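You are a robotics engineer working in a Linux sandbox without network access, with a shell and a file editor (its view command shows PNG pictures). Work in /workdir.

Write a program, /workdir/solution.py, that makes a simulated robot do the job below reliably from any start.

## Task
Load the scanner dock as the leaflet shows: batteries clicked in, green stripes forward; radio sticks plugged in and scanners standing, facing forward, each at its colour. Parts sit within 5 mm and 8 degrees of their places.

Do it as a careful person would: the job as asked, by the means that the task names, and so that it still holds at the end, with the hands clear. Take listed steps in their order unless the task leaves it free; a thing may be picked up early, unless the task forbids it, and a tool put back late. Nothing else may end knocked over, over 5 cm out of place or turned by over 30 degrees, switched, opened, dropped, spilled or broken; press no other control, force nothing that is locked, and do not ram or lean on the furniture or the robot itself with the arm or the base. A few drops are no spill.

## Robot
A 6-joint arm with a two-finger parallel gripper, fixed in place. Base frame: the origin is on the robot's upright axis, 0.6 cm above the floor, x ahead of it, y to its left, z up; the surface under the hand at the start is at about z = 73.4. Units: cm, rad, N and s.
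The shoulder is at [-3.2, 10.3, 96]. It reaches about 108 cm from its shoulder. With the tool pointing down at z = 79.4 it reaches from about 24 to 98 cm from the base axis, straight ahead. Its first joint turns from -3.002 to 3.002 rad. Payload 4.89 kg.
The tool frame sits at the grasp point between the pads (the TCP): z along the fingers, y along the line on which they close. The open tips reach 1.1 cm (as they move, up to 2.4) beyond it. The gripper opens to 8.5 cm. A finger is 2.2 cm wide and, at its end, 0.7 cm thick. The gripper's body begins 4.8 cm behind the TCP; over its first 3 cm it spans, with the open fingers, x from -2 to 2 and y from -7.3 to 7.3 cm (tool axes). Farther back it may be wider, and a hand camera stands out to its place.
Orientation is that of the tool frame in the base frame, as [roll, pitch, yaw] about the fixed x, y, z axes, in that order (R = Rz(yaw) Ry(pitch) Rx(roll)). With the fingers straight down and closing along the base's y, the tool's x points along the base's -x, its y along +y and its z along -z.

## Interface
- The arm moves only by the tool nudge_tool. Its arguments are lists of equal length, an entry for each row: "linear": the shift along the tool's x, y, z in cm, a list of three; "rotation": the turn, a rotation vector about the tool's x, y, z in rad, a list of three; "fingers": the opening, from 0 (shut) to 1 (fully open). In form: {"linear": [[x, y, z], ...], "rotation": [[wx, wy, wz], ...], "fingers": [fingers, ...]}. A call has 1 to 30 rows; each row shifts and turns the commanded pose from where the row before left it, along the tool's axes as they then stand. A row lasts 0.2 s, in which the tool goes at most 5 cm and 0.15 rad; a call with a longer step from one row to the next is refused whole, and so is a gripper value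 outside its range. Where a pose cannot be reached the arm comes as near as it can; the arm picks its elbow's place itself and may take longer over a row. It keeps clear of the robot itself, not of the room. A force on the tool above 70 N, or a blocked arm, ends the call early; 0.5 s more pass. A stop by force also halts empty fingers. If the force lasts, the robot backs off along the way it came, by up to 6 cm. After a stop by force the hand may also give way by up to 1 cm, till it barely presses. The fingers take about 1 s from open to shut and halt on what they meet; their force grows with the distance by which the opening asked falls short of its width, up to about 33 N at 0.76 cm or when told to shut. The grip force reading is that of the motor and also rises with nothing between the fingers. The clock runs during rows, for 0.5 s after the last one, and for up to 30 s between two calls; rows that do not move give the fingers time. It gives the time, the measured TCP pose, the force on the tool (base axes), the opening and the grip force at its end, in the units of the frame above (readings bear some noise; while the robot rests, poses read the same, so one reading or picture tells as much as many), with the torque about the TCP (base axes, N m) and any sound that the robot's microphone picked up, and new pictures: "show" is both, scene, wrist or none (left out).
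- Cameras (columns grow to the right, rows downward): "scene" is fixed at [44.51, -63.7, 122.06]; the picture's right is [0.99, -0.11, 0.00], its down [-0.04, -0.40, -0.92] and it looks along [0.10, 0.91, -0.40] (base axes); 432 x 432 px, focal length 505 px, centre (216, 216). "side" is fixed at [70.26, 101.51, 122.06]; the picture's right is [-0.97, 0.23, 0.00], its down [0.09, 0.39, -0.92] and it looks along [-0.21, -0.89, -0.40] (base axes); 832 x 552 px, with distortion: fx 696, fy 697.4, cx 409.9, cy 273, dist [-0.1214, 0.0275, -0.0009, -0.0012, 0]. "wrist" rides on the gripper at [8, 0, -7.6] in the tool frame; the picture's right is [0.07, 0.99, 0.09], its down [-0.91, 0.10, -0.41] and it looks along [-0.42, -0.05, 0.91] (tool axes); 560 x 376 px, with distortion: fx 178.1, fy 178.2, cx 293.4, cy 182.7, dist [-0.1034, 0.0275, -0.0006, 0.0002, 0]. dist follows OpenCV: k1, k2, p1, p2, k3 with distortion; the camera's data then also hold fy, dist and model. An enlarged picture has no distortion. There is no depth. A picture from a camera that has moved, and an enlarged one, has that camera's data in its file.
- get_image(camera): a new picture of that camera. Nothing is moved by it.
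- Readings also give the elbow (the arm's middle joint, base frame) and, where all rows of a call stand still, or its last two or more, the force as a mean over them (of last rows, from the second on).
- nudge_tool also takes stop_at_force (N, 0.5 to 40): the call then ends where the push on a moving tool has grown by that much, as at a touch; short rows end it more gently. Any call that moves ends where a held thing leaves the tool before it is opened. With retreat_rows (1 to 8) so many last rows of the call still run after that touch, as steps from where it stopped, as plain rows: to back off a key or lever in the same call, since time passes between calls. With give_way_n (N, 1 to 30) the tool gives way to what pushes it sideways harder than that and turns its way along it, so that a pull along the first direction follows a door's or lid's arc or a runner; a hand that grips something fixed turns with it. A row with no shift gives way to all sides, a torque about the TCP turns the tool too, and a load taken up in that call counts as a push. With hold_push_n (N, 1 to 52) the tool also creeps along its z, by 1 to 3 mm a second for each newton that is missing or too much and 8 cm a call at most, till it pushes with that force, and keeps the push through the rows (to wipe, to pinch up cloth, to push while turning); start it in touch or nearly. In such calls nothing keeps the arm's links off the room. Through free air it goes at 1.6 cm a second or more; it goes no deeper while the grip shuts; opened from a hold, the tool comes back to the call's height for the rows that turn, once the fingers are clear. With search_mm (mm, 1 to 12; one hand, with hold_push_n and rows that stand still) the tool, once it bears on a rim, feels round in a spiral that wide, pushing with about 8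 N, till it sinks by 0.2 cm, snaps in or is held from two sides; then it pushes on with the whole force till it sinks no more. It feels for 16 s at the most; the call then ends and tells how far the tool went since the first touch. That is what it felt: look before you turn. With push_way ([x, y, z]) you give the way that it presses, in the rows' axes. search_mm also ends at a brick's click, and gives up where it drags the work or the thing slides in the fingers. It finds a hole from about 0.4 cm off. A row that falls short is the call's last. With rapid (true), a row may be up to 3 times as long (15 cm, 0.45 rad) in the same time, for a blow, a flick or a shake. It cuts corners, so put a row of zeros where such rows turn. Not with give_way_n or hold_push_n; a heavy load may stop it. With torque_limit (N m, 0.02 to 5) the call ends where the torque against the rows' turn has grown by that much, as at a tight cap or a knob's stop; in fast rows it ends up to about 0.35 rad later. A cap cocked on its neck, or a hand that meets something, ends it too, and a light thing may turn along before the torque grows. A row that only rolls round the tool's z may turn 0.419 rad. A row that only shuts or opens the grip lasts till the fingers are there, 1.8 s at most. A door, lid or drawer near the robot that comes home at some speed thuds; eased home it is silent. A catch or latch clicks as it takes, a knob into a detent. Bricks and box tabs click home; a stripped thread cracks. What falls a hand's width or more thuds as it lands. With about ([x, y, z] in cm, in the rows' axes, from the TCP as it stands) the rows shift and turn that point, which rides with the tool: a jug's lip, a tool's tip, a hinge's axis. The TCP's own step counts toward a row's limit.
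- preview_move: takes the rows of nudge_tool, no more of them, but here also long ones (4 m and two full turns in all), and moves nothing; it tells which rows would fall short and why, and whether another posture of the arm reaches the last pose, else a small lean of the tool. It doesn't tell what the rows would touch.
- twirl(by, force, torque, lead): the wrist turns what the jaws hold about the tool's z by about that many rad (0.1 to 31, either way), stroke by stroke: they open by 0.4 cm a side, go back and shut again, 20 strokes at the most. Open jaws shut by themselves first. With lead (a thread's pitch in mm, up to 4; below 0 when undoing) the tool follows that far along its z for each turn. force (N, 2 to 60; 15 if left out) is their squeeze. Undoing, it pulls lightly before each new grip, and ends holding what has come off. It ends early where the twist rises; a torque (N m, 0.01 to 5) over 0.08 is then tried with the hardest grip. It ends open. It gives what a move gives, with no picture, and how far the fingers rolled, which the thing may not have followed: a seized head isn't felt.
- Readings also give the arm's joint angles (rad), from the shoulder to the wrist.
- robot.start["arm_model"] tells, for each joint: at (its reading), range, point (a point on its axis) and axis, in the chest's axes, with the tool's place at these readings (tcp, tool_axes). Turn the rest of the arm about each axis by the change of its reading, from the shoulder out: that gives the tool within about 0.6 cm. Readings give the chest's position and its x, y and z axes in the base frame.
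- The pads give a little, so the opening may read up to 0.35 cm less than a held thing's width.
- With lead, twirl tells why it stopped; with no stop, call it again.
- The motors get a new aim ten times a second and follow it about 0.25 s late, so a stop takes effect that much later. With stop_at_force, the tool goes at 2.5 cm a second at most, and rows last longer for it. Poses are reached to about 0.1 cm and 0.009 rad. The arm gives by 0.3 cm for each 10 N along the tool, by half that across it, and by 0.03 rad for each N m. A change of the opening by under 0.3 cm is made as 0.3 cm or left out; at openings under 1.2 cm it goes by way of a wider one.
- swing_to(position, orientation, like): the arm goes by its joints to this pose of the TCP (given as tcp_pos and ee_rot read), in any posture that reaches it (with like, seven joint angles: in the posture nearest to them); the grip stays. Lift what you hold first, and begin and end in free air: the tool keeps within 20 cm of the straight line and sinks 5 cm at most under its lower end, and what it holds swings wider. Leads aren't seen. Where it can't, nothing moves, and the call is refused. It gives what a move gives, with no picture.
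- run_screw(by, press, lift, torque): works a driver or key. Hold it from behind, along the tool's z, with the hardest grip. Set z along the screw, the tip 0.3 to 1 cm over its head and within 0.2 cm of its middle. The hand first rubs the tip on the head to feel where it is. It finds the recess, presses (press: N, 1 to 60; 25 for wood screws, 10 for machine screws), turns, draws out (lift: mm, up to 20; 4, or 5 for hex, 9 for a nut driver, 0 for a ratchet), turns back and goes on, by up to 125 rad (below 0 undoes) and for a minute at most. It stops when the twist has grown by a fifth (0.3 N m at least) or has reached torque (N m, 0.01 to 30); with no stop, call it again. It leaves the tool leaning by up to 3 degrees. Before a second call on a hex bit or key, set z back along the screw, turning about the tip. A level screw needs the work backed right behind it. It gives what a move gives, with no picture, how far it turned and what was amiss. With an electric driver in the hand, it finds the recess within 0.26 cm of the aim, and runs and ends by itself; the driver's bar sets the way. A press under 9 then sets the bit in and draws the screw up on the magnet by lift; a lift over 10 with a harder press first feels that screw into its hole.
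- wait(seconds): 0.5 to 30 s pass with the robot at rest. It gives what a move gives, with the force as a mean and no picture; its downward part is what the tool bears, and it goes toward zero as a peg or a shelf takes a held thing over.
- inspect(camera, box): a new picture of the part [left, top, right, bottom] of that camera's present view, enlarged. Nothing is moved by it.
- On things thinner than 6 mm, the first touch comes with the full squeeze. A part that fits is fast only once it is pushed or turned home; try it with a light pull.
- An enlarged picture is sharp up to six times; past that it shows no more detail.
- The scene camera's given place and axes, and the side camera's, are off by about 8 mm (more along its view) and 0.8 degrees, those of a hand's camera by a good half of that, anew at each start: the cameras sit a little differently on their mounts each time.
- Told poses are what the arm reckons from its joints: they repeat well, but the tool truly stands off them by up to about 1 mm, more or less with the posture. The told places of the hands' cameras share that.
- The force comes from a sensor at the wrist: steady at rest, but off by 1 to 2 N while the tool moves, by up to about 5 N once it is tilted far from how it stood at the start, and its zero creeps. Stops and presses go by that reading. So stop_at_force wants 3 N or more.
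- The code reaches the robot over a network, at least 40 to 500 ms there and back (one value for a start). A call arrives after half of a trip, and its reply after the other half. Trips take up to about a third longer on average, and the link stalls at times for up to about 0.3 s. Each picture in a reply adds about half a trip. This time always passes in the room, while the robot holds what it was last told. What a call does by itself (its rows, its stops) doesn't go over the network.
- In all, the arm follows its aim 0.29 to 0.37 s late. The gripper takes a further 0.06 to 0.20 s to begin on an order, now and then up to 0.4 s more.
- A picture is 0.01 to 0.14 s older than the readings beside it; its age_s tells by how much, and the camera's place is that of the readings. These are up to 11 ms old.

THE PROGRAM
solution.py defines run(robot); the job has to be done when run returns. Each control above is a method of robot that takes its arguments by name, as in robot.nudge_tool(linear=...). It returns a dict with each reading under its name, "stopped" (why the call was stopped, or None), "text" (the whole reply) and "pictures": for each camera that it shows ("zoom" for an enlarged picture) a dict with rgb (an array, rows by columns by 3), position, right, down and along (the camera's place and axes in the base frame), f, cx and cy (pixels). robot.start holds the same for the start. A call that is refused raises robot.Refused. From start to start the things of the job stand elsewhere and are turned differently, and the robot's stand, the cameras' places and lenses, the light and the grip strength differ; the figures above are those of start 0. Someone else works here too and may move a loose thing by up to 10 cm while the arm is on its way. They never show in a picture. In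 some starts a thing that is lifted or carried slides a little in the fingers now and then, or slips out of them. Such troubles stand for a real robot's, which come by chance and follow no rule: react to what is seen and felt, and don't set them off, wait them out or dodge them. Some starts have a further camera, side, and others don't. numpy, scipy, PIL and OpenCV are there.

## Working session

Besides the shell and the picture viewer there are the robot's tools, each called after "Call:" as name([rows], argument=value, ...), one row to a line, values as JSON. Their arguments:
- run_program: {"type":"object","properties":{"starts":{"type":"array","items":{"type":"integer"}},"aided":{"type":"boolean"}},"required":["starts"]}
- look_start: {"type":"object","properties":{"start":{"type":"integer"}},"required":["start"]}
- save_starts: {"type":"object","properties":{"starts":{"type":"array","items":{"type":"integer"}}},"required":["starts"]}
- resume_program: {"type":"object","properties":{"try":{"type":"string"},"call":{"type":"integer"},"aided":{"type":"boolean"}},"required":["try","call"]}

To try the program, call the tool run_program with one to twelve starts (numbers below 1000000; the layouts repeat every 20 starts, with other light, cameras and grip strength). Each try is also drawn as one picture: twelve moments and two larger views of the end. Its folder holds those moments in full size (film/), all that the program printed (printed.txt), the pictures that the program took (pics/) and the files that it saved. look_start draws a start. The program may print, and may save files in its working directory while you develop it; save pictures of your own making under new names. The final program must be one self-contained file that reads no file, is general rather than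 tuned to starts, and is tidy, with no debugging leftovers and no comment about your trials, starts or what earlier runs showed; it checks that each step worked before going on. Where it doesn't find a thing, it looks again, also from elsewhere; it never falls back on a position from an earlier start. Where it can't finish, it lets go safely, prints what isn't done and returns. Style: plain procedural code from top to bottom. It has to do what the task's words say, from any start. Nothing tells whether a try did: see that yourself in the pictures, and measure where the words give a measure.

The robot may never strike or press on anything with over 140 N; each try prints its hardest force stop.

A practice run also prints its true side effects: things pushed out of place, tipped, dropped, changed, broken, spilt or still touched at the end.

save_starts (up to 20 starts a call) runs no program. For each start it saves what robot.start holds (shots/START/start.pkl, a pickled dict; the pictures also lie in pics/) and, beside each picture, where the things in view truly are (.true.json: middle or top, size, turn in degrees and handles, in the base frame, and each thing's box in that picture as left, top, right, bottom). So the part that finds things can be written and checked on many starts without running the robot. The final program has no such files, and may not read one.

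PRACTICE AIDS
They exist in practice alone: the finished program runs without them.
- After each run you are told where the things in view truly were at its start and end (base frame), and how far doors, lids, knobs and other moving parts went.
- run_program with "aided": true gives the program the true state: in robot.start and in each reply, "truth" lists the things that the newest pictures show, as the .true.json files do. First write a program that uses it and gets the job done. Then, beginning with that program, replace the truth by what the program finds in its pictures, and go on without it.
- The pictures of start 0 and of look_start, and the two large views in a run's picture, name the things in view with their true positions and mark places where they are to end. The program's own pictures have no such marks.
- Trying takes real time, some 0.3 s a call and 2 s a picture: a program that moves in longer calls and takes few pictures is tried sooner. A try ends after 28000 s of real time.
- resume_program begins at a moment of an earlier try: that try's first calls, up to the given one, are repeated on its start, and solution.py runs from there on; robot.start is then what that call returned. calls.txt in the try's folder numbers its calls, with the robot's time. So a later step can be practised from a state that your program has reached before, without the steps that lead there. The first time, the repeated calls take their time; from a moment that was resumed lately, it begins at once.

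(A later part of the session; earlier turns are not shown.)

```bash
cd /workdir && sed -n 860,1330p core.py
```

```text
    """The trial poses of a part, less those that fill much the same space as an earlier one."""
    spaces = []
    for trial in trials:
        corners = apply(trial["pose"], box_points(trial["boxes"]))
        if all(norm(corners[:, None] - space, axis=2).min(axis=1).max() > 1.2 for space in spaces):
            spaces.append(corners)
            yield trial


def match_fallen(job, part, views, centre, slopes, least_share):
    """The likeliest poses of the part as it lies or leans at one of these slopes on the table or on a fixture."""
    step, faces = {"battery": (0.4, 2), "stick": (0.3, 2), "scanner": (0.7, 4)}[part["kind"]]
    spots = area_round(centre, 24, step)
    fixtures = [job["things"][kind] for kind in FIXTURE_SIZES]
    floors = [(0, spots[~inside(fixtures, spots, -1)])]
    floors += [(FIXTURE_SIZES[fixture["kind"]][2], spots[inside([fixture], spots, 0)]) for fixture in fixtures]
    matches = []
    for face, slope, (floor, area) in product(range(faces), np.radians(slopes), floors):
        if part["kind"] == "scanner":
            area = spots
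        if len(area):
            group = [dict(unmarked(part), pose=resting(part, lying(face, slope), (job["table"] + floor) * Z))]
            matches += [(score, *placed(group, change)) for score, change in detect(job, group, views, area, step)]
    trials = (trial for _, trial in sorted(matches, key=lambda match: -match[0]) if vacant(job, part, trial["pose"]))
    fits = []
    for trial in islice(distinct(trials), 25):
        refine(job, trial, views, FREE, 1.5 * step)
        if vacant(job, part, trial["pose"]):
            fits.append((support(job, trial, views, DOUBT), trial))
    fits.sort(key=lambda fit: -fit[0])
    return list(distinct(trial for share, trial in fits if share > least_share))[:3]


def vacant(job, part, pose):
    """Whether there is room for the part at that pose."""
    things, points = others(job, part), apply(pose, box_points(part["opaque"], 5))
    buried = points[:, 2].min() < job["table"] - 0.8 or inside(things, [middle(dict(part, pose=pose))], -0.5)[0]
    return not buried and not inside([thing for thing in things if thing["kind"] in POCKETS], points, -0.3).any()


def search_centres(job, last, spacing):
    """The place where a part was last known to be, then places all round it that the arm can look at."""
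    outward = unit((last - job["arm"]["base"]) * (1, 1, 0))
    ring = [last + apply(turn(angle * Z), spacing * outward) for angle in np.radians((180, 120, -120, 60, -60, 0))]
    return [last] + [centre for centre in ring if 30 < norm(centre[:2]) < 105]


def recognise(job, part, views, centre, slopes, least_share):
    """Look closely at whatever resembles the part in two wide views. Tell whether it is the part."""
    for trial in match_fallen(job, part, views, centre, slopes, least_share):
        part["pose"], part["stands_in"] = trial["pose"], None
        if examine(job, part):
            return True
    return False


def find_part(job, part):
    """Measure a part where it was left; else find its fixture anew; else search all round, clear matches first."""
    if examine(job, part) or (part["stands_in"] and survey(job, [part["stands_in"]]) and examine(job, part)):
        return
    spacing, height = (27, 40) if part["kind"] == "scanner" else (18, 30)
    looks = []
    for centre in search_centres(job, np.append(middle(part)[:2], job["table"] + 1.3), spacing):
        views = look_from_two_sides(job, centre, 10 * crosswise(job, centre), height, 0.7 * height)
        for kind in FIXTURE_SIZES:
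            remeasure(job, job["things"][kind], views)
        looks.append(([without_known_edges(job, part, view) for view in views], centre))
        if recognise(job, part, *looks[-1], RESTING_SLOPES, 0.5):
            return
    if not any(recognise(job, part, *seen, RESTING_SLOPES + LEANING_SLOPES, 0.35) for seen in looks):
        raise LookupError("could not find the " + part["name"])


# ---------------------------------------------------------------- choosing a grip

def grips(part):
    """Ways to hold a part: cost, the tool's pose in the part's frame, and the width between the pads."""
    for (cost, point, axis, width), yaw, pitch in product(HOLDS[part["kind"]], (0, np.pi), range(-180, 180, 15)):
        pose = shift(point) @ turn(swing_between(Y, axis)) @ hand_down(yaw, np.radians(pitch))
        for depth, aside in product((1.0, 0.5, 0.1, -0.2, -0.6), (0, -0.8, 0.8)):
            yield cost + 6 * (1 - depth) + 12 * abs(aside), pose @ shift((aside, 0, depth - finger_reach(width))), width


def fits_hand(part, pose, width):
    """Whether the hand at this pose touches the part with nothing but its pads. A handle fits between the knuckles."""
    points = box_points(hand_boxes(width + 1.6), 5)
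    knuckles = grid(np.linspace(-2.1, 2.1, 5), np.linspace(-0.48, 0.48, 3) * width, finger_reach(width) - (4.7, 5.5))
    return not (inside([part], apply(pose, points[points[:, 2] < -3]), 0.6).any()
                or inside([dict(part, boxes=part["boxes"][:3])], apply(pose, knuckles), 0).any())


def strain(job, pose):
    """How awkward it is to take or leave a part with the tool at this pose; infinite where it cannot be done."""
    if pose[2, 2] > -0.45 or not (reachable(job, pose) and reachable(job, shift(5 * Z) @ pose)):
        return np.inf
    failures = sum(norm((pose - failed)[:3, 3]) < 4 and norm((pose - failed)[:3, :3]) < 0.5 for failed in job["failed"])
    return 0.1 * posture(job, pose)[1] ** 2 + overhang(job, pose) + 10 * np.arccos(min(-pose[2, 2], 1)) + 8 * failures


def ways(job, part, targets):
    """For each target that the part can be brought to, easiest first: grip, width, opening and target."""
    options, served = [], set()
    for grip_cost, grip, width in grips(part):
        start = part["pose"] @ grip
        taking = grip_cost + strain(job, start)
        if taking == np.inf or not fits_hand(part, start, width):
            continue
        for opening in (min(width + 2.4, FULL_OPENING), width + 1.2):
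            if not collides(job, start, (width, opening), 0.1, part):
                for number, target in enumerate(targets):
                    end = target_pose(job, target) @ grip
                    if end[2, 2] < -0.95 or not target["clicks"]:
                        cost = taking + strain(job, end) + width - opening + 3 * target["depth"]
                        options.append((cost, number, end, grip, width, opening))
    for cost, number, end, grip, width, opening in sorted(options, key=lambda option: option[0]):
        if cost < np.inf and number not in served and not collides(job, end, (width, opening), 0.1, part):
            served.add(number)
            yield grip, width, opening, targets[number]


def target_pose(job, target):
    return job["things"][target["fixture"]]["pose"] @ target["place"]


def new_target(fixture, place, depth, clicks=False):
    return {"fixture": fixture, "place": place, "depth": depth, "clicks": clicks}


def vacant_targets(job, part, fixture, places, depth, clicks=False):
    targets = [new_target(fixture, place, depth, clicks) for place in places]
    return [target for target in targets if vacant(job, part, target_pose(job, target))]


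def either_way_round(places):
    return [place @ turn(angle * Z) for place in places for angle in (0, np.pi)]


def seats(job, part):
    """Where a part belongs in the dock."""
    side = -1 if part["colour"] == YELLOW else 1
    if part["kind"] == "battery":
        return vacant_targets(job, part, "dock", [shift((x, 3.2, 3.2)) for x in (-5.4, 0, 5.4)], 2.6, clicks=True)
    if part["kind"] == "stick":
        port = shift((5.5 * side, -3.6, 2.3)) @ turn(np.pi / 2 * Z)
        return vacant_targets(job, part, "dock", either_way_round([port]), 0.9, clicks=True)
    return vacant_targets(job, part, "dock", [shift((12.4 * side, 2.2, 3.2))], 3.4)


def flat_places(job, part, spots, attitudes):
    """Targets with room all round for the part to rest in these attitudes on a flat top, facing various ways."""
    targets = []
    for (fixture, spot), attitude, yaw in product(spots, attitudes, np.radians(range(0, 360, 45))):
        target = new_target(fixture, resting(part, turn(yaw * Z) @ attitude, spot), 0)
        points = apply(shift(0.7 * Z) @ target_pose(job, target), box_points(part["boxes"], 5))
        if not inside(others(job, part), points, 0.5).any():
            targets.append(target)
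    return targets


def standing_places(job, part):
    """Where a part can stand while the hand takes a new grip."""
    home, pockets = POCKETS[part["kind"]]
    places = either_way_round([shift((*pocket, POCKET_FLOOR)) for pocket in pockets])
    targets = vacant_targets(job, part, home, places, FIXTURE_SIZES[home][2] - POCKET_FLOOR)
    if part["kind"] == "battery":
        targets += flat_places(job, part, [("dock", spot) for spot in DOCK_FRONT], [np.eye(4)])
    if part["kind"] == "scanner":
        cups = either_way_round([shift((x, 2.2, 3.2)) for x in (-12.4, 12.4)])
        targets += vacant_targets(job, part, "dock", cups, 3.4)
    return targets


def lying_places(job, part):
    """Where a part can be laid down facing another way: on the tray or the dock, a scanner about where it is."""
    spots = [("tray", (x, 0, 2.6)) for x in (0, -5, 5)] + [("dock", spot) for spot in DOCK_FRONT]
    if part["kind"] == "scanner":
        here = apply(inv(job["things"]["dock"]["pose"]) @ part["pose"], (0, -2, 9)) * (1, 1, 0)
        spots = [("dock", spot) for spot in area_round(here, 6, 6)]
    return flat_places(job, part, spots, [lying(face) for face in range(4)])


def leads_on(job, part, target, next_targets):
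    """Whether the part could be taken on from the target to one of the next."""
    return any(ways(job, dict(part, pose=target_pose(job, target)), next_targets))


def plan(job, part):
    """The next move for a part: into its seat, else stood up for a new grip, else laid down more handily."""
    goals = seats(job, part)
    for way in ways(job, part, goals if part["front_known"] else []):
        return way
    stands = [target for target in standing_places(job, part) if leads_on(job, part, target, goals)]
    for way in ways(job, part, stands):
        return way
    for way in ways(job, part, lying_places(job, part) if stands else []):
        if leads_on(job, part, way[-1], stands):
            return way
    raise LookupError("found no way to bring the " + part["name"] + " to its seat")


# ---------------------------------------------------------------- taking and placing

def pick(job, part, grip, width, opening):
    """Grip the part and draw it straight up."""
    job["opening"] = opening
    travel(job, part["pose"] @ grip @ shift(-4.5 * Z))
    view = look(job, middle(part), part["solids"][0]["half"].max() + 2)
    if refine(job, part, [view], (0.03, 0.03, 0.02, 0.003, 0.003, 0.01), 0.2) < 0.35:
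        raise RuntimeError("it is no longer where it was seen")
    goal = part["pose"] @ grip
    if not feel_towards(job, goal, 10) or norm(job["tool"][:3, 3] - goal[:3, 3]) < 0.4:
        set_fingers(job, 0.0)
    if abs(job["width"] - width) > 0.45:
        job["failed"].append(goal)
        raise RuntimeError(f"the fingers did not close on it properly (opening {job['width']} cm)")
    part["in_hand"], part["gripped_width"] = between_pads(grip, inv(job["tool"]) @ part["pose"]), job["width"]
    job["held"], part["clicked"] = part, False
    move(job, shift(5 * Z) @ job["tool"], pace=1.0)


def between_pads(grip, in_hand):
    """The nearest pose in which the part lies flat and centred between the pads."""
    axis, centre = (in_hand @ grip)[:3, 1], (in_hand @ grip)[:3, 3]
    return shift(-centre[1] * Y) @ turn_about(centre, swing_between(axis, Y)) @ in_hand


def match_slid(job, part, view):
    """The held part after sliding down, judged by its two ends alone: its sides lie in the shade of the pads."""
    body = part["solids"][0]
    pad_to_pad = np.abs(body["edges"][:, 3:6] @ part["in_hand"][1, :3]) > 0.9
    ends = dict(part, marks=[], solids=[dict(body, edges=body["edges"][pad_to_pad])])
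    return nearby_matches(job, ends, [view], 0 * Z, [0 * Z], np.outer(np.arange(-2.4, 1.01, 0.05), Z), 0.06)[0]


def match_swung(job, part, view):
    """The held part after sliding down or, where that fits clearly better, after swinging between the pads."""
    across, closing = job["tool"][:3, 0], job["tool"][:3, 1]
    pivot, to_own_axes = part["solids"][0]["centre"], np.kron(np.eye(2), np.abs(part["in_hand"][:3, :3].T))
    slid = nearby_matches(job, part, [view], pivot, [0 * Z], np.outer(np.arange(-3, 1.01, 0.1), Z), 0.08)
    _, slid = best_fit(job, [dict(part), *slid], [view], to_own_axes @ (0.02, 0.01, 0.3, 0.002, 0.015, 0.002), 0.2)
    offsets = grid(np.arange(-3.6, 3.7, 0.2), [0], np.arange(-4, 1.5, 0.2)) @ np.array([across, closing, Z])
    swung = nearby_matches(job, part, [view], pivot, np.outer(np.arange(-0.56, 0.57, 0.07), closing), offsets, 0.14)
    _, swung = best_fit(job, swung[:8], [view], to_own_axes @ (0.3, 0.01, 0.3, 0.002, 0.05, 0.002), 0.4)
    slid_share, swung_share = (support(job, trial, [view], DOUBT / 2) for trial in (slid, swung))
    return max((0.28, part), (slid_share, slid), (swung_share - 0.08, swung), key=lambda fit: fit[0])[1]


def check_grip(job):
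    """Measure how the part now sits in the fingers, and give the view."""
    part, tcp = job["held"], job["tool"][:3, 3]
    by_its_body = norm(middle(part) - tcp) < 5
    view = look(job, middle(part), part["solids"][0]["half"].max() + 2) if by_its_body else look(job, tcp, 10)
    part["pose"] = (match_swung if part["kind"] == "scanner" else match_slid)(job, part, view)["pose"]
    part["in_hand"] = inv(job["tool"]) @ part["pose"]
    return view


def hover(job, target):
    """Bring the held part over the target, and measure both afresh on the way down."""
    part, fixture = job["held"], job["things"][target["fixture"]]
    for height in (8, 3):
        goal = target_pose(job, target)
        aside = -4 * goal[:3, 1] if part["kind"] == "battery" and target["clicks"] else 0 * Z
        travel(job, within_reach(job, shift((target["depth"] + height) * Z + aside) @ goal @ inv(part["in_hand"])))
        views = [check_grip(job)] if height == 3 else []
        spot = (goal[:3, 3] + middle(fixture)) / 2
        if target["depth"] and not remeasure(job, fixture, [look(job, spot, 9), *views]):
            job["moved"].add(fixture["name"])
            job["failed"].append(goal @ inv(part["in_hand"]))
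            raise RuntimeError(f"the {fixture['name']} is no longer where it was seen")


def height_over(job, target):
    return job["held"]["pose"][2, 3] - target_pose(job, target)[2, 3]


def is_home(job, target):
    if target["clicks"]:
        return job["held"]["clicked"]
    return height_over(job, target) < (0.5 if target["depth"] else 1.5)


def press_home(job, target, trial_force):
    """Press the held part down, beyond the trial force only for as long as it yields. Tell whether it went home."""
    for force in (9, 18, 27, 36, 44, 52) if target["clicks"] else (6, 12):
        before = height_over(job, target)
        if is_home(job, target) or before < -0.5:
            break
        run_rows(job, [job["aim"]] * 4, hold_push_n=force, push_way=(-job["tool"][2, :3]).tolist())
        if force >= trial_force and height_over(job, target) > before - 0.04:
            break
        if not target["clicks"] and height_over(job, target) < before - 0.2:
            feel_towards(job, shift((-0.7 - height_over(job, target)) * Z) @ job["tool"], 8, pace=0.2)
    return is_home(job, target)


def insert(job, target):
    """Lower the held part into the target. Where it catches on the rim, lift it and try beside that."""
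    part, depth = job["held"], target["depth"]
    for count, (along, across) in enumerate(SEARCH_PATTERN):
        error = inv(part["pose"]) @ target_pose(job, target)
        far = norm((target_pose(job, target) - part["pose"])[:2, 3]) > 2 or norm(rotation_of(error)) > 0.3
        heights = [height_over(job, target)]
        if far or count in (3, 6, 9):
            hover(job, target)
            heights = [depth + 2.5, depth + 1]
        sideways = job["tool"][:3, 1]
        beside = SEARCH_STEPS[part["kind"]] * (along * np.cross(Z, sideways) + across * sideways)
        goal = shift(beside) @ target_pose(job, target) @ inv(part["in_hand"])
        for height in heights:
            move(job, shift(height * Z) @ goal, pace=1.5)
        part["clicked"] = False
        feel_towards(job, shift(-0.7 * Z) @ goal, 5, pace=0.2)
        if press_home(job, target, 18 + 9 * (count // 3)):
            return
        move(job, shift((max(depth - height_over(job, target), 0) + 0.6) * Z) @ job["tool"], pace=0.5)
        check_grip(job)
    job["failed"].append(goal)
    raise RuntimeError("it would not go in")


def let_go(job, opening):
    """Open the fingers and draw them back."""
    job["held"] = None
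    set_fingers(job, opening)
    move(job, within_reach(job, job["tool"] @ shift(-5 * Z)), pace=1.5)


def put_back(job, origin):
    """Return the held part to where it was taken from; failing that, set it down on what is under it."""
    try:
        insert(job, origin)
    except (RuntimeError, job["robot"].Refused):
        if job["held"]:
            feel_towards(job, shift((job["table"] - job["tool"][2, 3]) * Z) @ job["tool"], 5)


def transfer(job, part, grip, width, opening, target):
    """Carry the part to the target. Whatever happens, the hand ends empty and the part's place is noted."""
    fixture = job["things"][part["stands_in"] or "dock"]
    origin = new_target(fixture["name"], inv(fixture["pose"]) @ part["pose"], 3 if part["stands_in"] else 0)
    part["stands_in"] = None
    try:
        pick(job, part, grip, width, opening)
        if part["kind"] == "scanner":
            expected = middle(part)
            check_grip(job)
            if origin["depth"] and norm(middle(part) - expected) > 1.3:
                raise RuntimeError("it slid too far in the fingers")
        insert(job, target)
    except (RuntimeError, job["robot"].Refused):
        if job["held"]:
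            put_back(job, origin)
        raise
    finally:
        note_place(job, part, [target, origin])
        let_go(job, opening)


def note_place(job, part, targets):
    """Note where a part that leaves the hand is likely to end: in the target under it, else on the table."""
    for target in targets:
        if norm((target_pose(job, target) - part["pose"])[:2, 3]) < 3:
            part["pose"], part["stands_in"] = target_pose(job, target), target["fixture"] if target["depth"] else None
            return
    part["pose"] = shift((job["table"] - part["pose"][2, 3]) * Z) @ part["pose"]


def seat_error(job, part):
    """How far a part is from its seat: the distance of its foot or its middle, and the angle."""
    points = np.array([0 * Z, part["boxes"][:, 1, 2].max() / 2 * Z])
    errors = [inv(target_pose(job, target)) @ part["pose"] for target in seats(job, part)]
    errors = [(norm(apply(error, points) - points, axis=1).max(), norm(rotation_of(error))) for error in errors]
    return min(errors, key=sum, default=(np.inf, np.inf))


def is_seated(job, part):
    """Whether the part is seen in its seat. A battery or stick must have clicked, which is surer than any view."""
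    distance, angle = seat_error(job, part)
    if part["kind"] == "scanner":
        return distance < 0.45 and angle < np.radians(7)
    return part["clicked"] and part["front_known"] and distance < 0.9 and angle < np.radians(12)


def load(job, part):
    """Bring one part to its seat. Tell whether it was seen to sit there."""
    for attempts_left in reversed(range(12)):
        try:
            while job["moved"]:
                survey(job, [job["moved"].pop()])
            find_part(job, part)
            if is_seated(job, part):
                return True
            if attempts_left:
                transfer(job, part, *plan(job, part))
        except (RuntimeError, job["robot"].Refused) as trouble:
            print(f"{part['name']}: {trouble}")
        except LookupError as trouble:
            print(trouble)
            break
    return False


def new_job(robot):
    """All that is known of the robot and the things, as it stands before the first look."""
    start = robot.start
    lens, tool = start["pictures"]["wrist"], tool_pose(start)
    return {"robot": robot, "arm": arm_dimensions(start), "tool": tool, "aim": tool, "width": start["width"],
            "opening": FULL_OPENING, "held": None, "lens": lens, "white": white_of(lens["rgb"]),
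            "mount": inv(tool) @ camera_pose(lens), "mount_error": np.eye(4), "calibrated": False,
            "table": ROUGH_TABLE_HEIGHT, "things": {}, "leaflet": None, "failed": [], "moved": set()}


def parts_in_order(job):
    """Batteries, sticks and scanners as the leaflet lists them, the nearer of a kind first."""
    things = sorted(job["things"].values(), key=lambda thing: norm(middle(thing) - job["arm"]["base"]))
    return [thing for kind in POCKETS for thing in things if thing["kind"] == kind]


def stand_back(job):
    """Raise the hand well clear, and give a view of the whole dock."""
    centre = apply(job["things"]["dock"]["pose"], (0, 0, 6))
    return look_from(job, vantage(job, centre, [], 26, pitches=(-0.3, -0.6)), centre, 14)


def seems_gone(job, part, view):
    return len(visible_edges(job, view, [part])[0]) > 20 and support(job, part, [view]) < 0.3


def run(robot):
    job = new_job(robot)
    try:
        find_everything(job)
    except (RuntimeError, LookupError, robot.Refused) as trouble:
        print(f"{trouble}. Not done: nothing is loaded.")
        return
    parts = parts_in_order(job)
    loaded = [part for part in parts if load(job, part)]
    try:
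        view = stand_back(job)
        loaded = [part for part in loaded if not seems_gone(job, part, view) or load(job, part)]
        travel(job, view["tool"])
    except (RuntimeError, robot.Refused) as trouble:
        print(f"Last look at the dock: {trouble}")
    missing = {part["name"] for part in parts} - {part["name"] for part in loaded}
    print("Not done: " + ", ".join(sorted(missing)) if missing else "All parts are seated in the dock.")
```

```bash
cd /workdir && cat dev.py drop.py ed.py summ.py fallset.py chk7.py vw.py
```

```text
# ======== dev wrapper
import pickle as _pk, time as _time, traceback as _tb
_D={'pics':[], 'truth':{}, 'job':None,'t':0}
def _log(*a):
    with open('out.txt','a') as f: print('%6.1f'%_D['t'],*a,file=f)
_KNOWN=('t:','tcp_pos','ee_rot','ft_force','mean force','wrist_torque','width','grip_force','joint','elbow','chest')
_TN={'dock':'scanner dock','tray':'battery holder','holder':'scanner holder','yellow stick':'yellow radio stick','blue stick':'blue radio stick','yellow scanner':'yellow stocktake scanner','blue scanner':'blue stocktake scanner'}
_TC={'dock':(0,0,3.3),'tray':(0,0,1.3),'holder':(0,0,1.7),'stick':(0,0,2.45),'battery':(0,0,3.3),'scanner':(0,-2.08,7.95)}
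def _err(th):
    c=apply(th['pose'],_TC[th['kind']]); s='%s yaw %.1f tilt %.1f'%(np.round(c,2),np.degrees(heading(th['pose'][:3,0])),np.degrees(np.arccos(min(1,th['pose'][2,2]))))
    ts=[t for t in _D['truth'] if t['name']==_TN.get(th['name'],'scanner battery')]
    if not ts: return s
    t=min(ts,key=lambda t:norm(c-t['centre']))
    return s+' ERR %s yaw %.1f truetilt %s'%(np.round(c-t['centre'],2),(np.degrees(heading(th['pose'][:3,0]))-t['yaw']+180)%360-180,t['tilt'])
def _wrap(name,after=None,before=None):
    f=globals()[name]
    def g(*a,**k):
        if before: before(*a,**k)
        r=f(*a,**k)
        if after: after(r,*a,**k)
        return r
    globals()[name]=g
def _snapshot(job):
    j={k:v for k,v in job.items() if k not in('robot','lens','things','held')}
    j['things']={n:{k:v for k,v in t.items() if k not in('solids','marks')} for n,t in job['things'].items()}
    j['held']=job['held']['name'] if job['held'] else None
    return j
def _a_rows(r,job,poses,**k):
    _D['t']=r['t']
    x=[('TOUCH' if 'as much as was asked' in l else l) for l in r['text'].split('\n') if not l.startswith(_KNOWN)]
    if x or 'hold_push_n' in k: _log('      rows',{a:b for a,b in k.items() if a!='push_way'},r['tcp_pos'],r['ft_force'],r['width'],x, '%s h=%.2f'%(np.round((job['held']['pose']-target_pose(job,_D['target']))[:3,3]*(1,1,0)@job['tool'][:3,:2],2),height_over(job,_D['target'])) if job['held'] and 'target' in _D else '')
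_wrap('run_rows',_a_rows)
_wrap('develop',lambda r,job,p:_D['pics'].append((p,_snapshot(job),_D['truth'])))
_wrap('refine',lambda r,job,th,views,*a,**k:_D.setdefault('sup',[]).append(round(float(r),2)))
def _sup():
    s=_D.pop('sup',[])
    return 'pic%d sup%s'%(len(_D['pics'])-1,s if len(s)<6 else [s[0],'..',max(s[1:])])
_wrap('detect',lambda r,job,g,*a:_D.setdefault('det',[]).append(round(float(r[0][0]),2) if r else None))
_wrap('find_fixture',lambda r,job,kind,*a:_log('find',kind,r,_D.pop('det',[]),_sup(),_err(job['things'][kind]) if r else ''))
_wrap('match_fallen',lambda r,job,p,v,c,sl,ls:_log('fallen',len(sl),max(filter(None,_D.pop('det',[])),default=0),_sup(),[_err(x) for x in r],'cpu %.0f'%_time.process_time()))
_wrap('calibrate',lambda r,job:_log('calib',job['calibrated'],_sup(),np.round(job['mount_error'][:3,3],2),np.round(rotation_of(job['mount_error']),4),_err(job['things']['dock'])))
_wrap('examine',lambda r,job,p:_log('examine',p['name'],r,p.get('front_known'),_sup(),_err(p),'seat %.2f %.3f'%seat_error(job,p)))
_wrap('plan',lambda r,job,p:_log('   plan pitch %.0f width %.1f open %.1f'%(np.degrees(np.arcsin(np.clip(r[0][2,0],-1,1))),r[1],r[2]),r[3]['fixture'],np.round(r[3]['place'][:3,3],1),[np.round([*posture(job,e),overhang(job,e)],1).tolist() for e in (p['pose']@r[0],target_pose(job,r[3])@r[0])]))
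def _ih(p): return '%s %s'%(np.round(p['in_hand'][:3,3],2),np.round(np.degrees(p['in_hand'][:2,2]),1))
_wrap('pick',lambda r,job,p,*a:_log('   picked',_sup(),job['width'],_ih(p)))
_wrap('check_grip',lambda r,job:_log('   grip',_sup(),_ih(job['held']),_err(job['held'])))
_wrap('hover',lambda r,job,t:_log('   hover',_sup(),_err(job['things'][t['fixture']]) if t['fixture'] in job['things'] else ''),lambda job,t:_D.update(target=t))
_wrap('insert',lambda r,job,t:_log('   inserted',job['held']['clicked'],'h=%.2f'%height_over(job,t)))
import builtins as _b
def print(*a,**k):
    _b.print(*a,**k)
    if not k: _log('PRINT',*a)
_run=run
def run(robot):
    class R:
        start=robot.start; Refused=robot.Refused
        def __getattr__(s,n):
            def f(**k):
                r=getattr(robot,n)(**k)
                if 'left the tool' in str(r.get('stopped')) or (r.get('heard') and n!='nudge_tool'): _log('!!!',n,r.get('tcp_pos'),r.get('stopped'),r.get('heard'))
                if r.get('truth'): _D['truth']=r['truth']
                return r
            return f
    t=_time.process_time()
    try: _run(R())
    except Exception: _log(_tb.format_exc()); print('CRASH')
    _log('cpu',_time.process_time()-t)
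    _pk.dump(_D['pics'],open('views.pkl','wb'))


# ======== dev fault injection
_hover=hover
_rng=None
def hover(job,target):
    global _rng
    if _rng is None: _rng=np.random.default_rng(int(job['table']*1e4))
    part=job['held']
    if part['kind'] in _DROP and not part.get('_dropped'):
        part['_dropped']=True
        goal=shift((target['depth']+3)*Z)@target_pose(job,target)@inv(part['in_hand'])
        h=skyline(job,job['tool'][:3,3],goal[:3,3])+2.5+hang(job,goal)
        up=lambda p: within_reach(job,shift(max(h-p[2,3],0)*Z)@p)
        move(job,up(job['tool']))
        poses=line(job,job['aim'],up(goal),4)[:30]
        run_rows(job,poses[:_rng.integers(1,len(poses)+1)])
        job['held']=None; set_fingers(job,job['width']+1)
        raise RuntimeError('DROPPED at %s'%np.round(part['pose'][:3,3],1))
    return _hover(job,target)
import re
s=open('core.py').read()
def rep(a,b,n=1):
    global s
    assert s.count(a)==n,(s.count(a),a)
    s=s.replace(a,b)
def func(name,new):
    global s
    m=re.search(r'^def %s\(.*?(?=\n\n\n|\n?\Z)'%name,s,re.S|re.M); assert m,name
    s=s[:m.start()]+new.strip('\n')+s[m.end():] if new else s[:m.start()]+s[m.end()+3:]
def save(): open('core.py','w').write(s)
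import sys,glob,re
for d in sorted(glob.glob(f'runs/{sys.argv[1]}_start*'),key=lambda d:int(d.split('start')[1])):
    L=open(d+'/out.txt').read().split('\n'); print('==',d)
    name=None; seq=[]; 
    for l in L:
        m=re.search(r'examine (\w+ \w+) (\w+)',l)
        if m:
            name=m.group(1)
            e=re.search(r'ERR \[(.*?)\]',l)
            if m.group(2)=='False' or (e and max(abs(float(x)) for x in e.group(1).split())>0.17): print(l[:170])
        if ' grip pic' in l:
            e=re.search(r'ERR \[(.*?)\]',l)
            if e and max(abs(float(x)) for x in e.group(1).split())>0.25: print(name,l[:170])
        if ' rows ' in l:
            h=re.search(r'\[\s*(\S+)\s+(\S+)\s*\] h=(\S+)',l); f=re.search(r"hold_push_n': (\d+)",l)
            if h and 'TOUCH' in l: seq.append('|(%s,%s)T%s'%h.groups())
            elif h and f: seq.append('%s:%s%s'%(f.group(1),h.group(3),'*' if 'snap' in l else ''))
            else: print(l[:230])
        if 'inserted' in l or ('PRINT' in l and seq):
            if 'stick' in name or sum(s[0]=='|' for s in seq)>1 or len(sys.argv)>2: print('  ',name,' '.join(seq))
            seq=[]
        if 'PRINT' in l or 'Trace' in l or 'Error' in l or 'fallen' in l: print(l[:170])
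from vw import *
import glob,re,os
TN={'yellow stick':'yellow radio stick','blue stick':'blue radio stick','yellow scanner':'yellow stocktake scanner','blue scanner':'blue stocktake scanner'}
S=pickle.load(open('fallset.pkl','rb')) if os.path.exists('fallset.pkl') else []
done={s[0] for s in S}
for f in sorted(glob.glob('runs/*/out.txt')):
    run=f.split('/')[1]; L=open(f).read().split('\n')
    if run in done or not any('fallen' in l for l in L): continue
    P=load(run)
    for l in L:
        m=re.search(r'examine (\w+ \w+)',l)
        if m: name=m.group(1)
        m=re.search(r'fallen [23] \S+ pic(\d+)',l)
        if m:
            i=int(m.group(1)); job=mkjob(P[i][1])
            ts=[t for k in range(i-3,min(i+3,len(P))) for t in P[k][2] if t['name']==TN.get(name,'scanner battery')]
            if name.startswith('battery'):
                ts=[t for t in ts if all(np.linalg.norm(C.middle(o)-t['centre'])>1 for o in job['things'].values() if o['kind']=='battery' and o['name']!=name)]
            S.append((run,i,name,[(P[k][0],P[k][1]) for k in (i-1,i)],ts[0] if ts else None))
pickle.dump(S,open('fallset.pkl','wb'))
print(len(S))
from vw import *
import time
S=pickle.load(open('fallset.pkl','rb'))
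TC={'stick':(0,0,2.45),'battery':(0,0,3.3),'scanner':(0,-2.08,7.95)}
for run,i,name,P,t in S:
    if len(sys.argv)>1 and not any(a in f'{run}:{i} {name}' for a in sys.argv[1:]): continue
    job=mkjob(P[1][1]); part=job['things'][name]
    for th in job['things'].values(): th.update({k:v for k,v in C.new_thing('',th['kind'],th['colour']).items() if k in('boxes','opaque')})
    K={'015_start39':.74,'016_start23':1.04,'017_start14':.89,'017_start15':1.02,'017_start19':.92,'023_start10':.94}.get(run,.88)/.88
    P=[(p,dict(s,white=s['white']*K)) for p,s in P]
    views=[mkview(P,0),mkview(P,1)]
    cs=[v['camera'][:3,3]+v['camera'][:3,2]*(job['table']+1.3-v['camera'][2,3])/v['camera'][2,2] for v in views]
    cs=[]
    for v in views:
        d=v['camera'][:3,:3]@np.append((np.array(v['image'].shape[1::-1])/2-v['centre'])/v['f'],1)
        cs.append(v['camera'][:3,3]+d*(job['table']+1.3-v['camera'][2,3])/d[2])
    centre=np.mean(cs,axis=0)
    vis=[bool(C.in_picture(v,C.project(job,v,np.array(t['centre'])))) for v in views] if t else None
    if not vis or not all(vis): continue
    views=[C.without_known_edges(job,part,v) for v in views]
    print(run,i,name,t and (t['centre'],t['tilt']),'off %.0f'%np.linalg.norm(centre-t['centre']) if t else '',vis)
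    for slopes in (C.RESTING_SLOPES,C.LEANING_SLOPES):
        t0=time.time(); r=C.match_fallen(job,part,views,centre,slopes,0.35)
        errs=[np.linalg.norm(C.apply(x['pose'],TC[part['kind']])-t['centre']) if t else 99 for x in r]
        print('    %.0fs'%(time.time()-t0),['err %.1f tilt %.0f ev %.2f'%(e,np.degrees(np.arccos(x['pose'][2,2])),C.support(job,x,views,C.DOUBT)) for e,x in zip(errs,r)],flush=True)
        if (errs and min(errs)<1) or not vis or not any(vis): break
# offline viewer for views.pkl
import pickle, sys, numpy as np, cv2, importlib
from PIL import Image
import core as C
from mont import mont
def load(run): return pickle.load(open(f'runs/{run}/views.pkl','rb'))
def mkjob(snap):
    job=dict(snap); job['things']={}; job.setdefault('failed',[])
    for n,t in snap['things'].items():
        th=C.new_thing(n,t['kind'],t['colour']); th.update(t); job['things'][n]=th
    job['held']=job['things'].get(snap['held']) if snap['held'] else None
    return job
def mkview(P,i):
    return C.develop(mkjob(P[i][1]),P[i][0])
def overlay(job,view,rgb,things,label=''):
    im=np.ascontiguousarray(rgb).copy()
    for th in things:
        pts,nr,gaps=C.edge_gaps(job,view,th,0)
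        if len(pts)==0: continue
        px=C.project(job,view,pts)
        for p,g in zip(px,gaps):
            col=(255,0,0) if np.isnan(g) else (0,255,0) if abs(g)<1.6 else (255,0,255)
            cv2.circle(im,(int(round(p[0])),int(round(p[1]))),1,col,-1)
    cv2.putText(im,label,(4,16),cv2.FONT_HERSHEY_SIMPLEX,0.5,(255,0,0),1)
    return Image.fromarray(im)
if __name__=='__main__':
    P=load(sys.argv[1]); ims=[]
    for a in sys.argv[2:]:
        i,*j=map(int,a.split(':')); j=j[0] if j else min(i+1,len(P)-1)
        if j<0: ims.append(overlay(None,None,P[i][0]['rgb'],[],str(i))); continue
        job=mkjob(P[j][1]); ims.append(overlay(job,mkview(P,i),P[i][0]['rgb'],job['things'].values(),str(i)))
    mont(ims,'v.png',min(len(ims),2 if len(ims)<=4 else 3))
```

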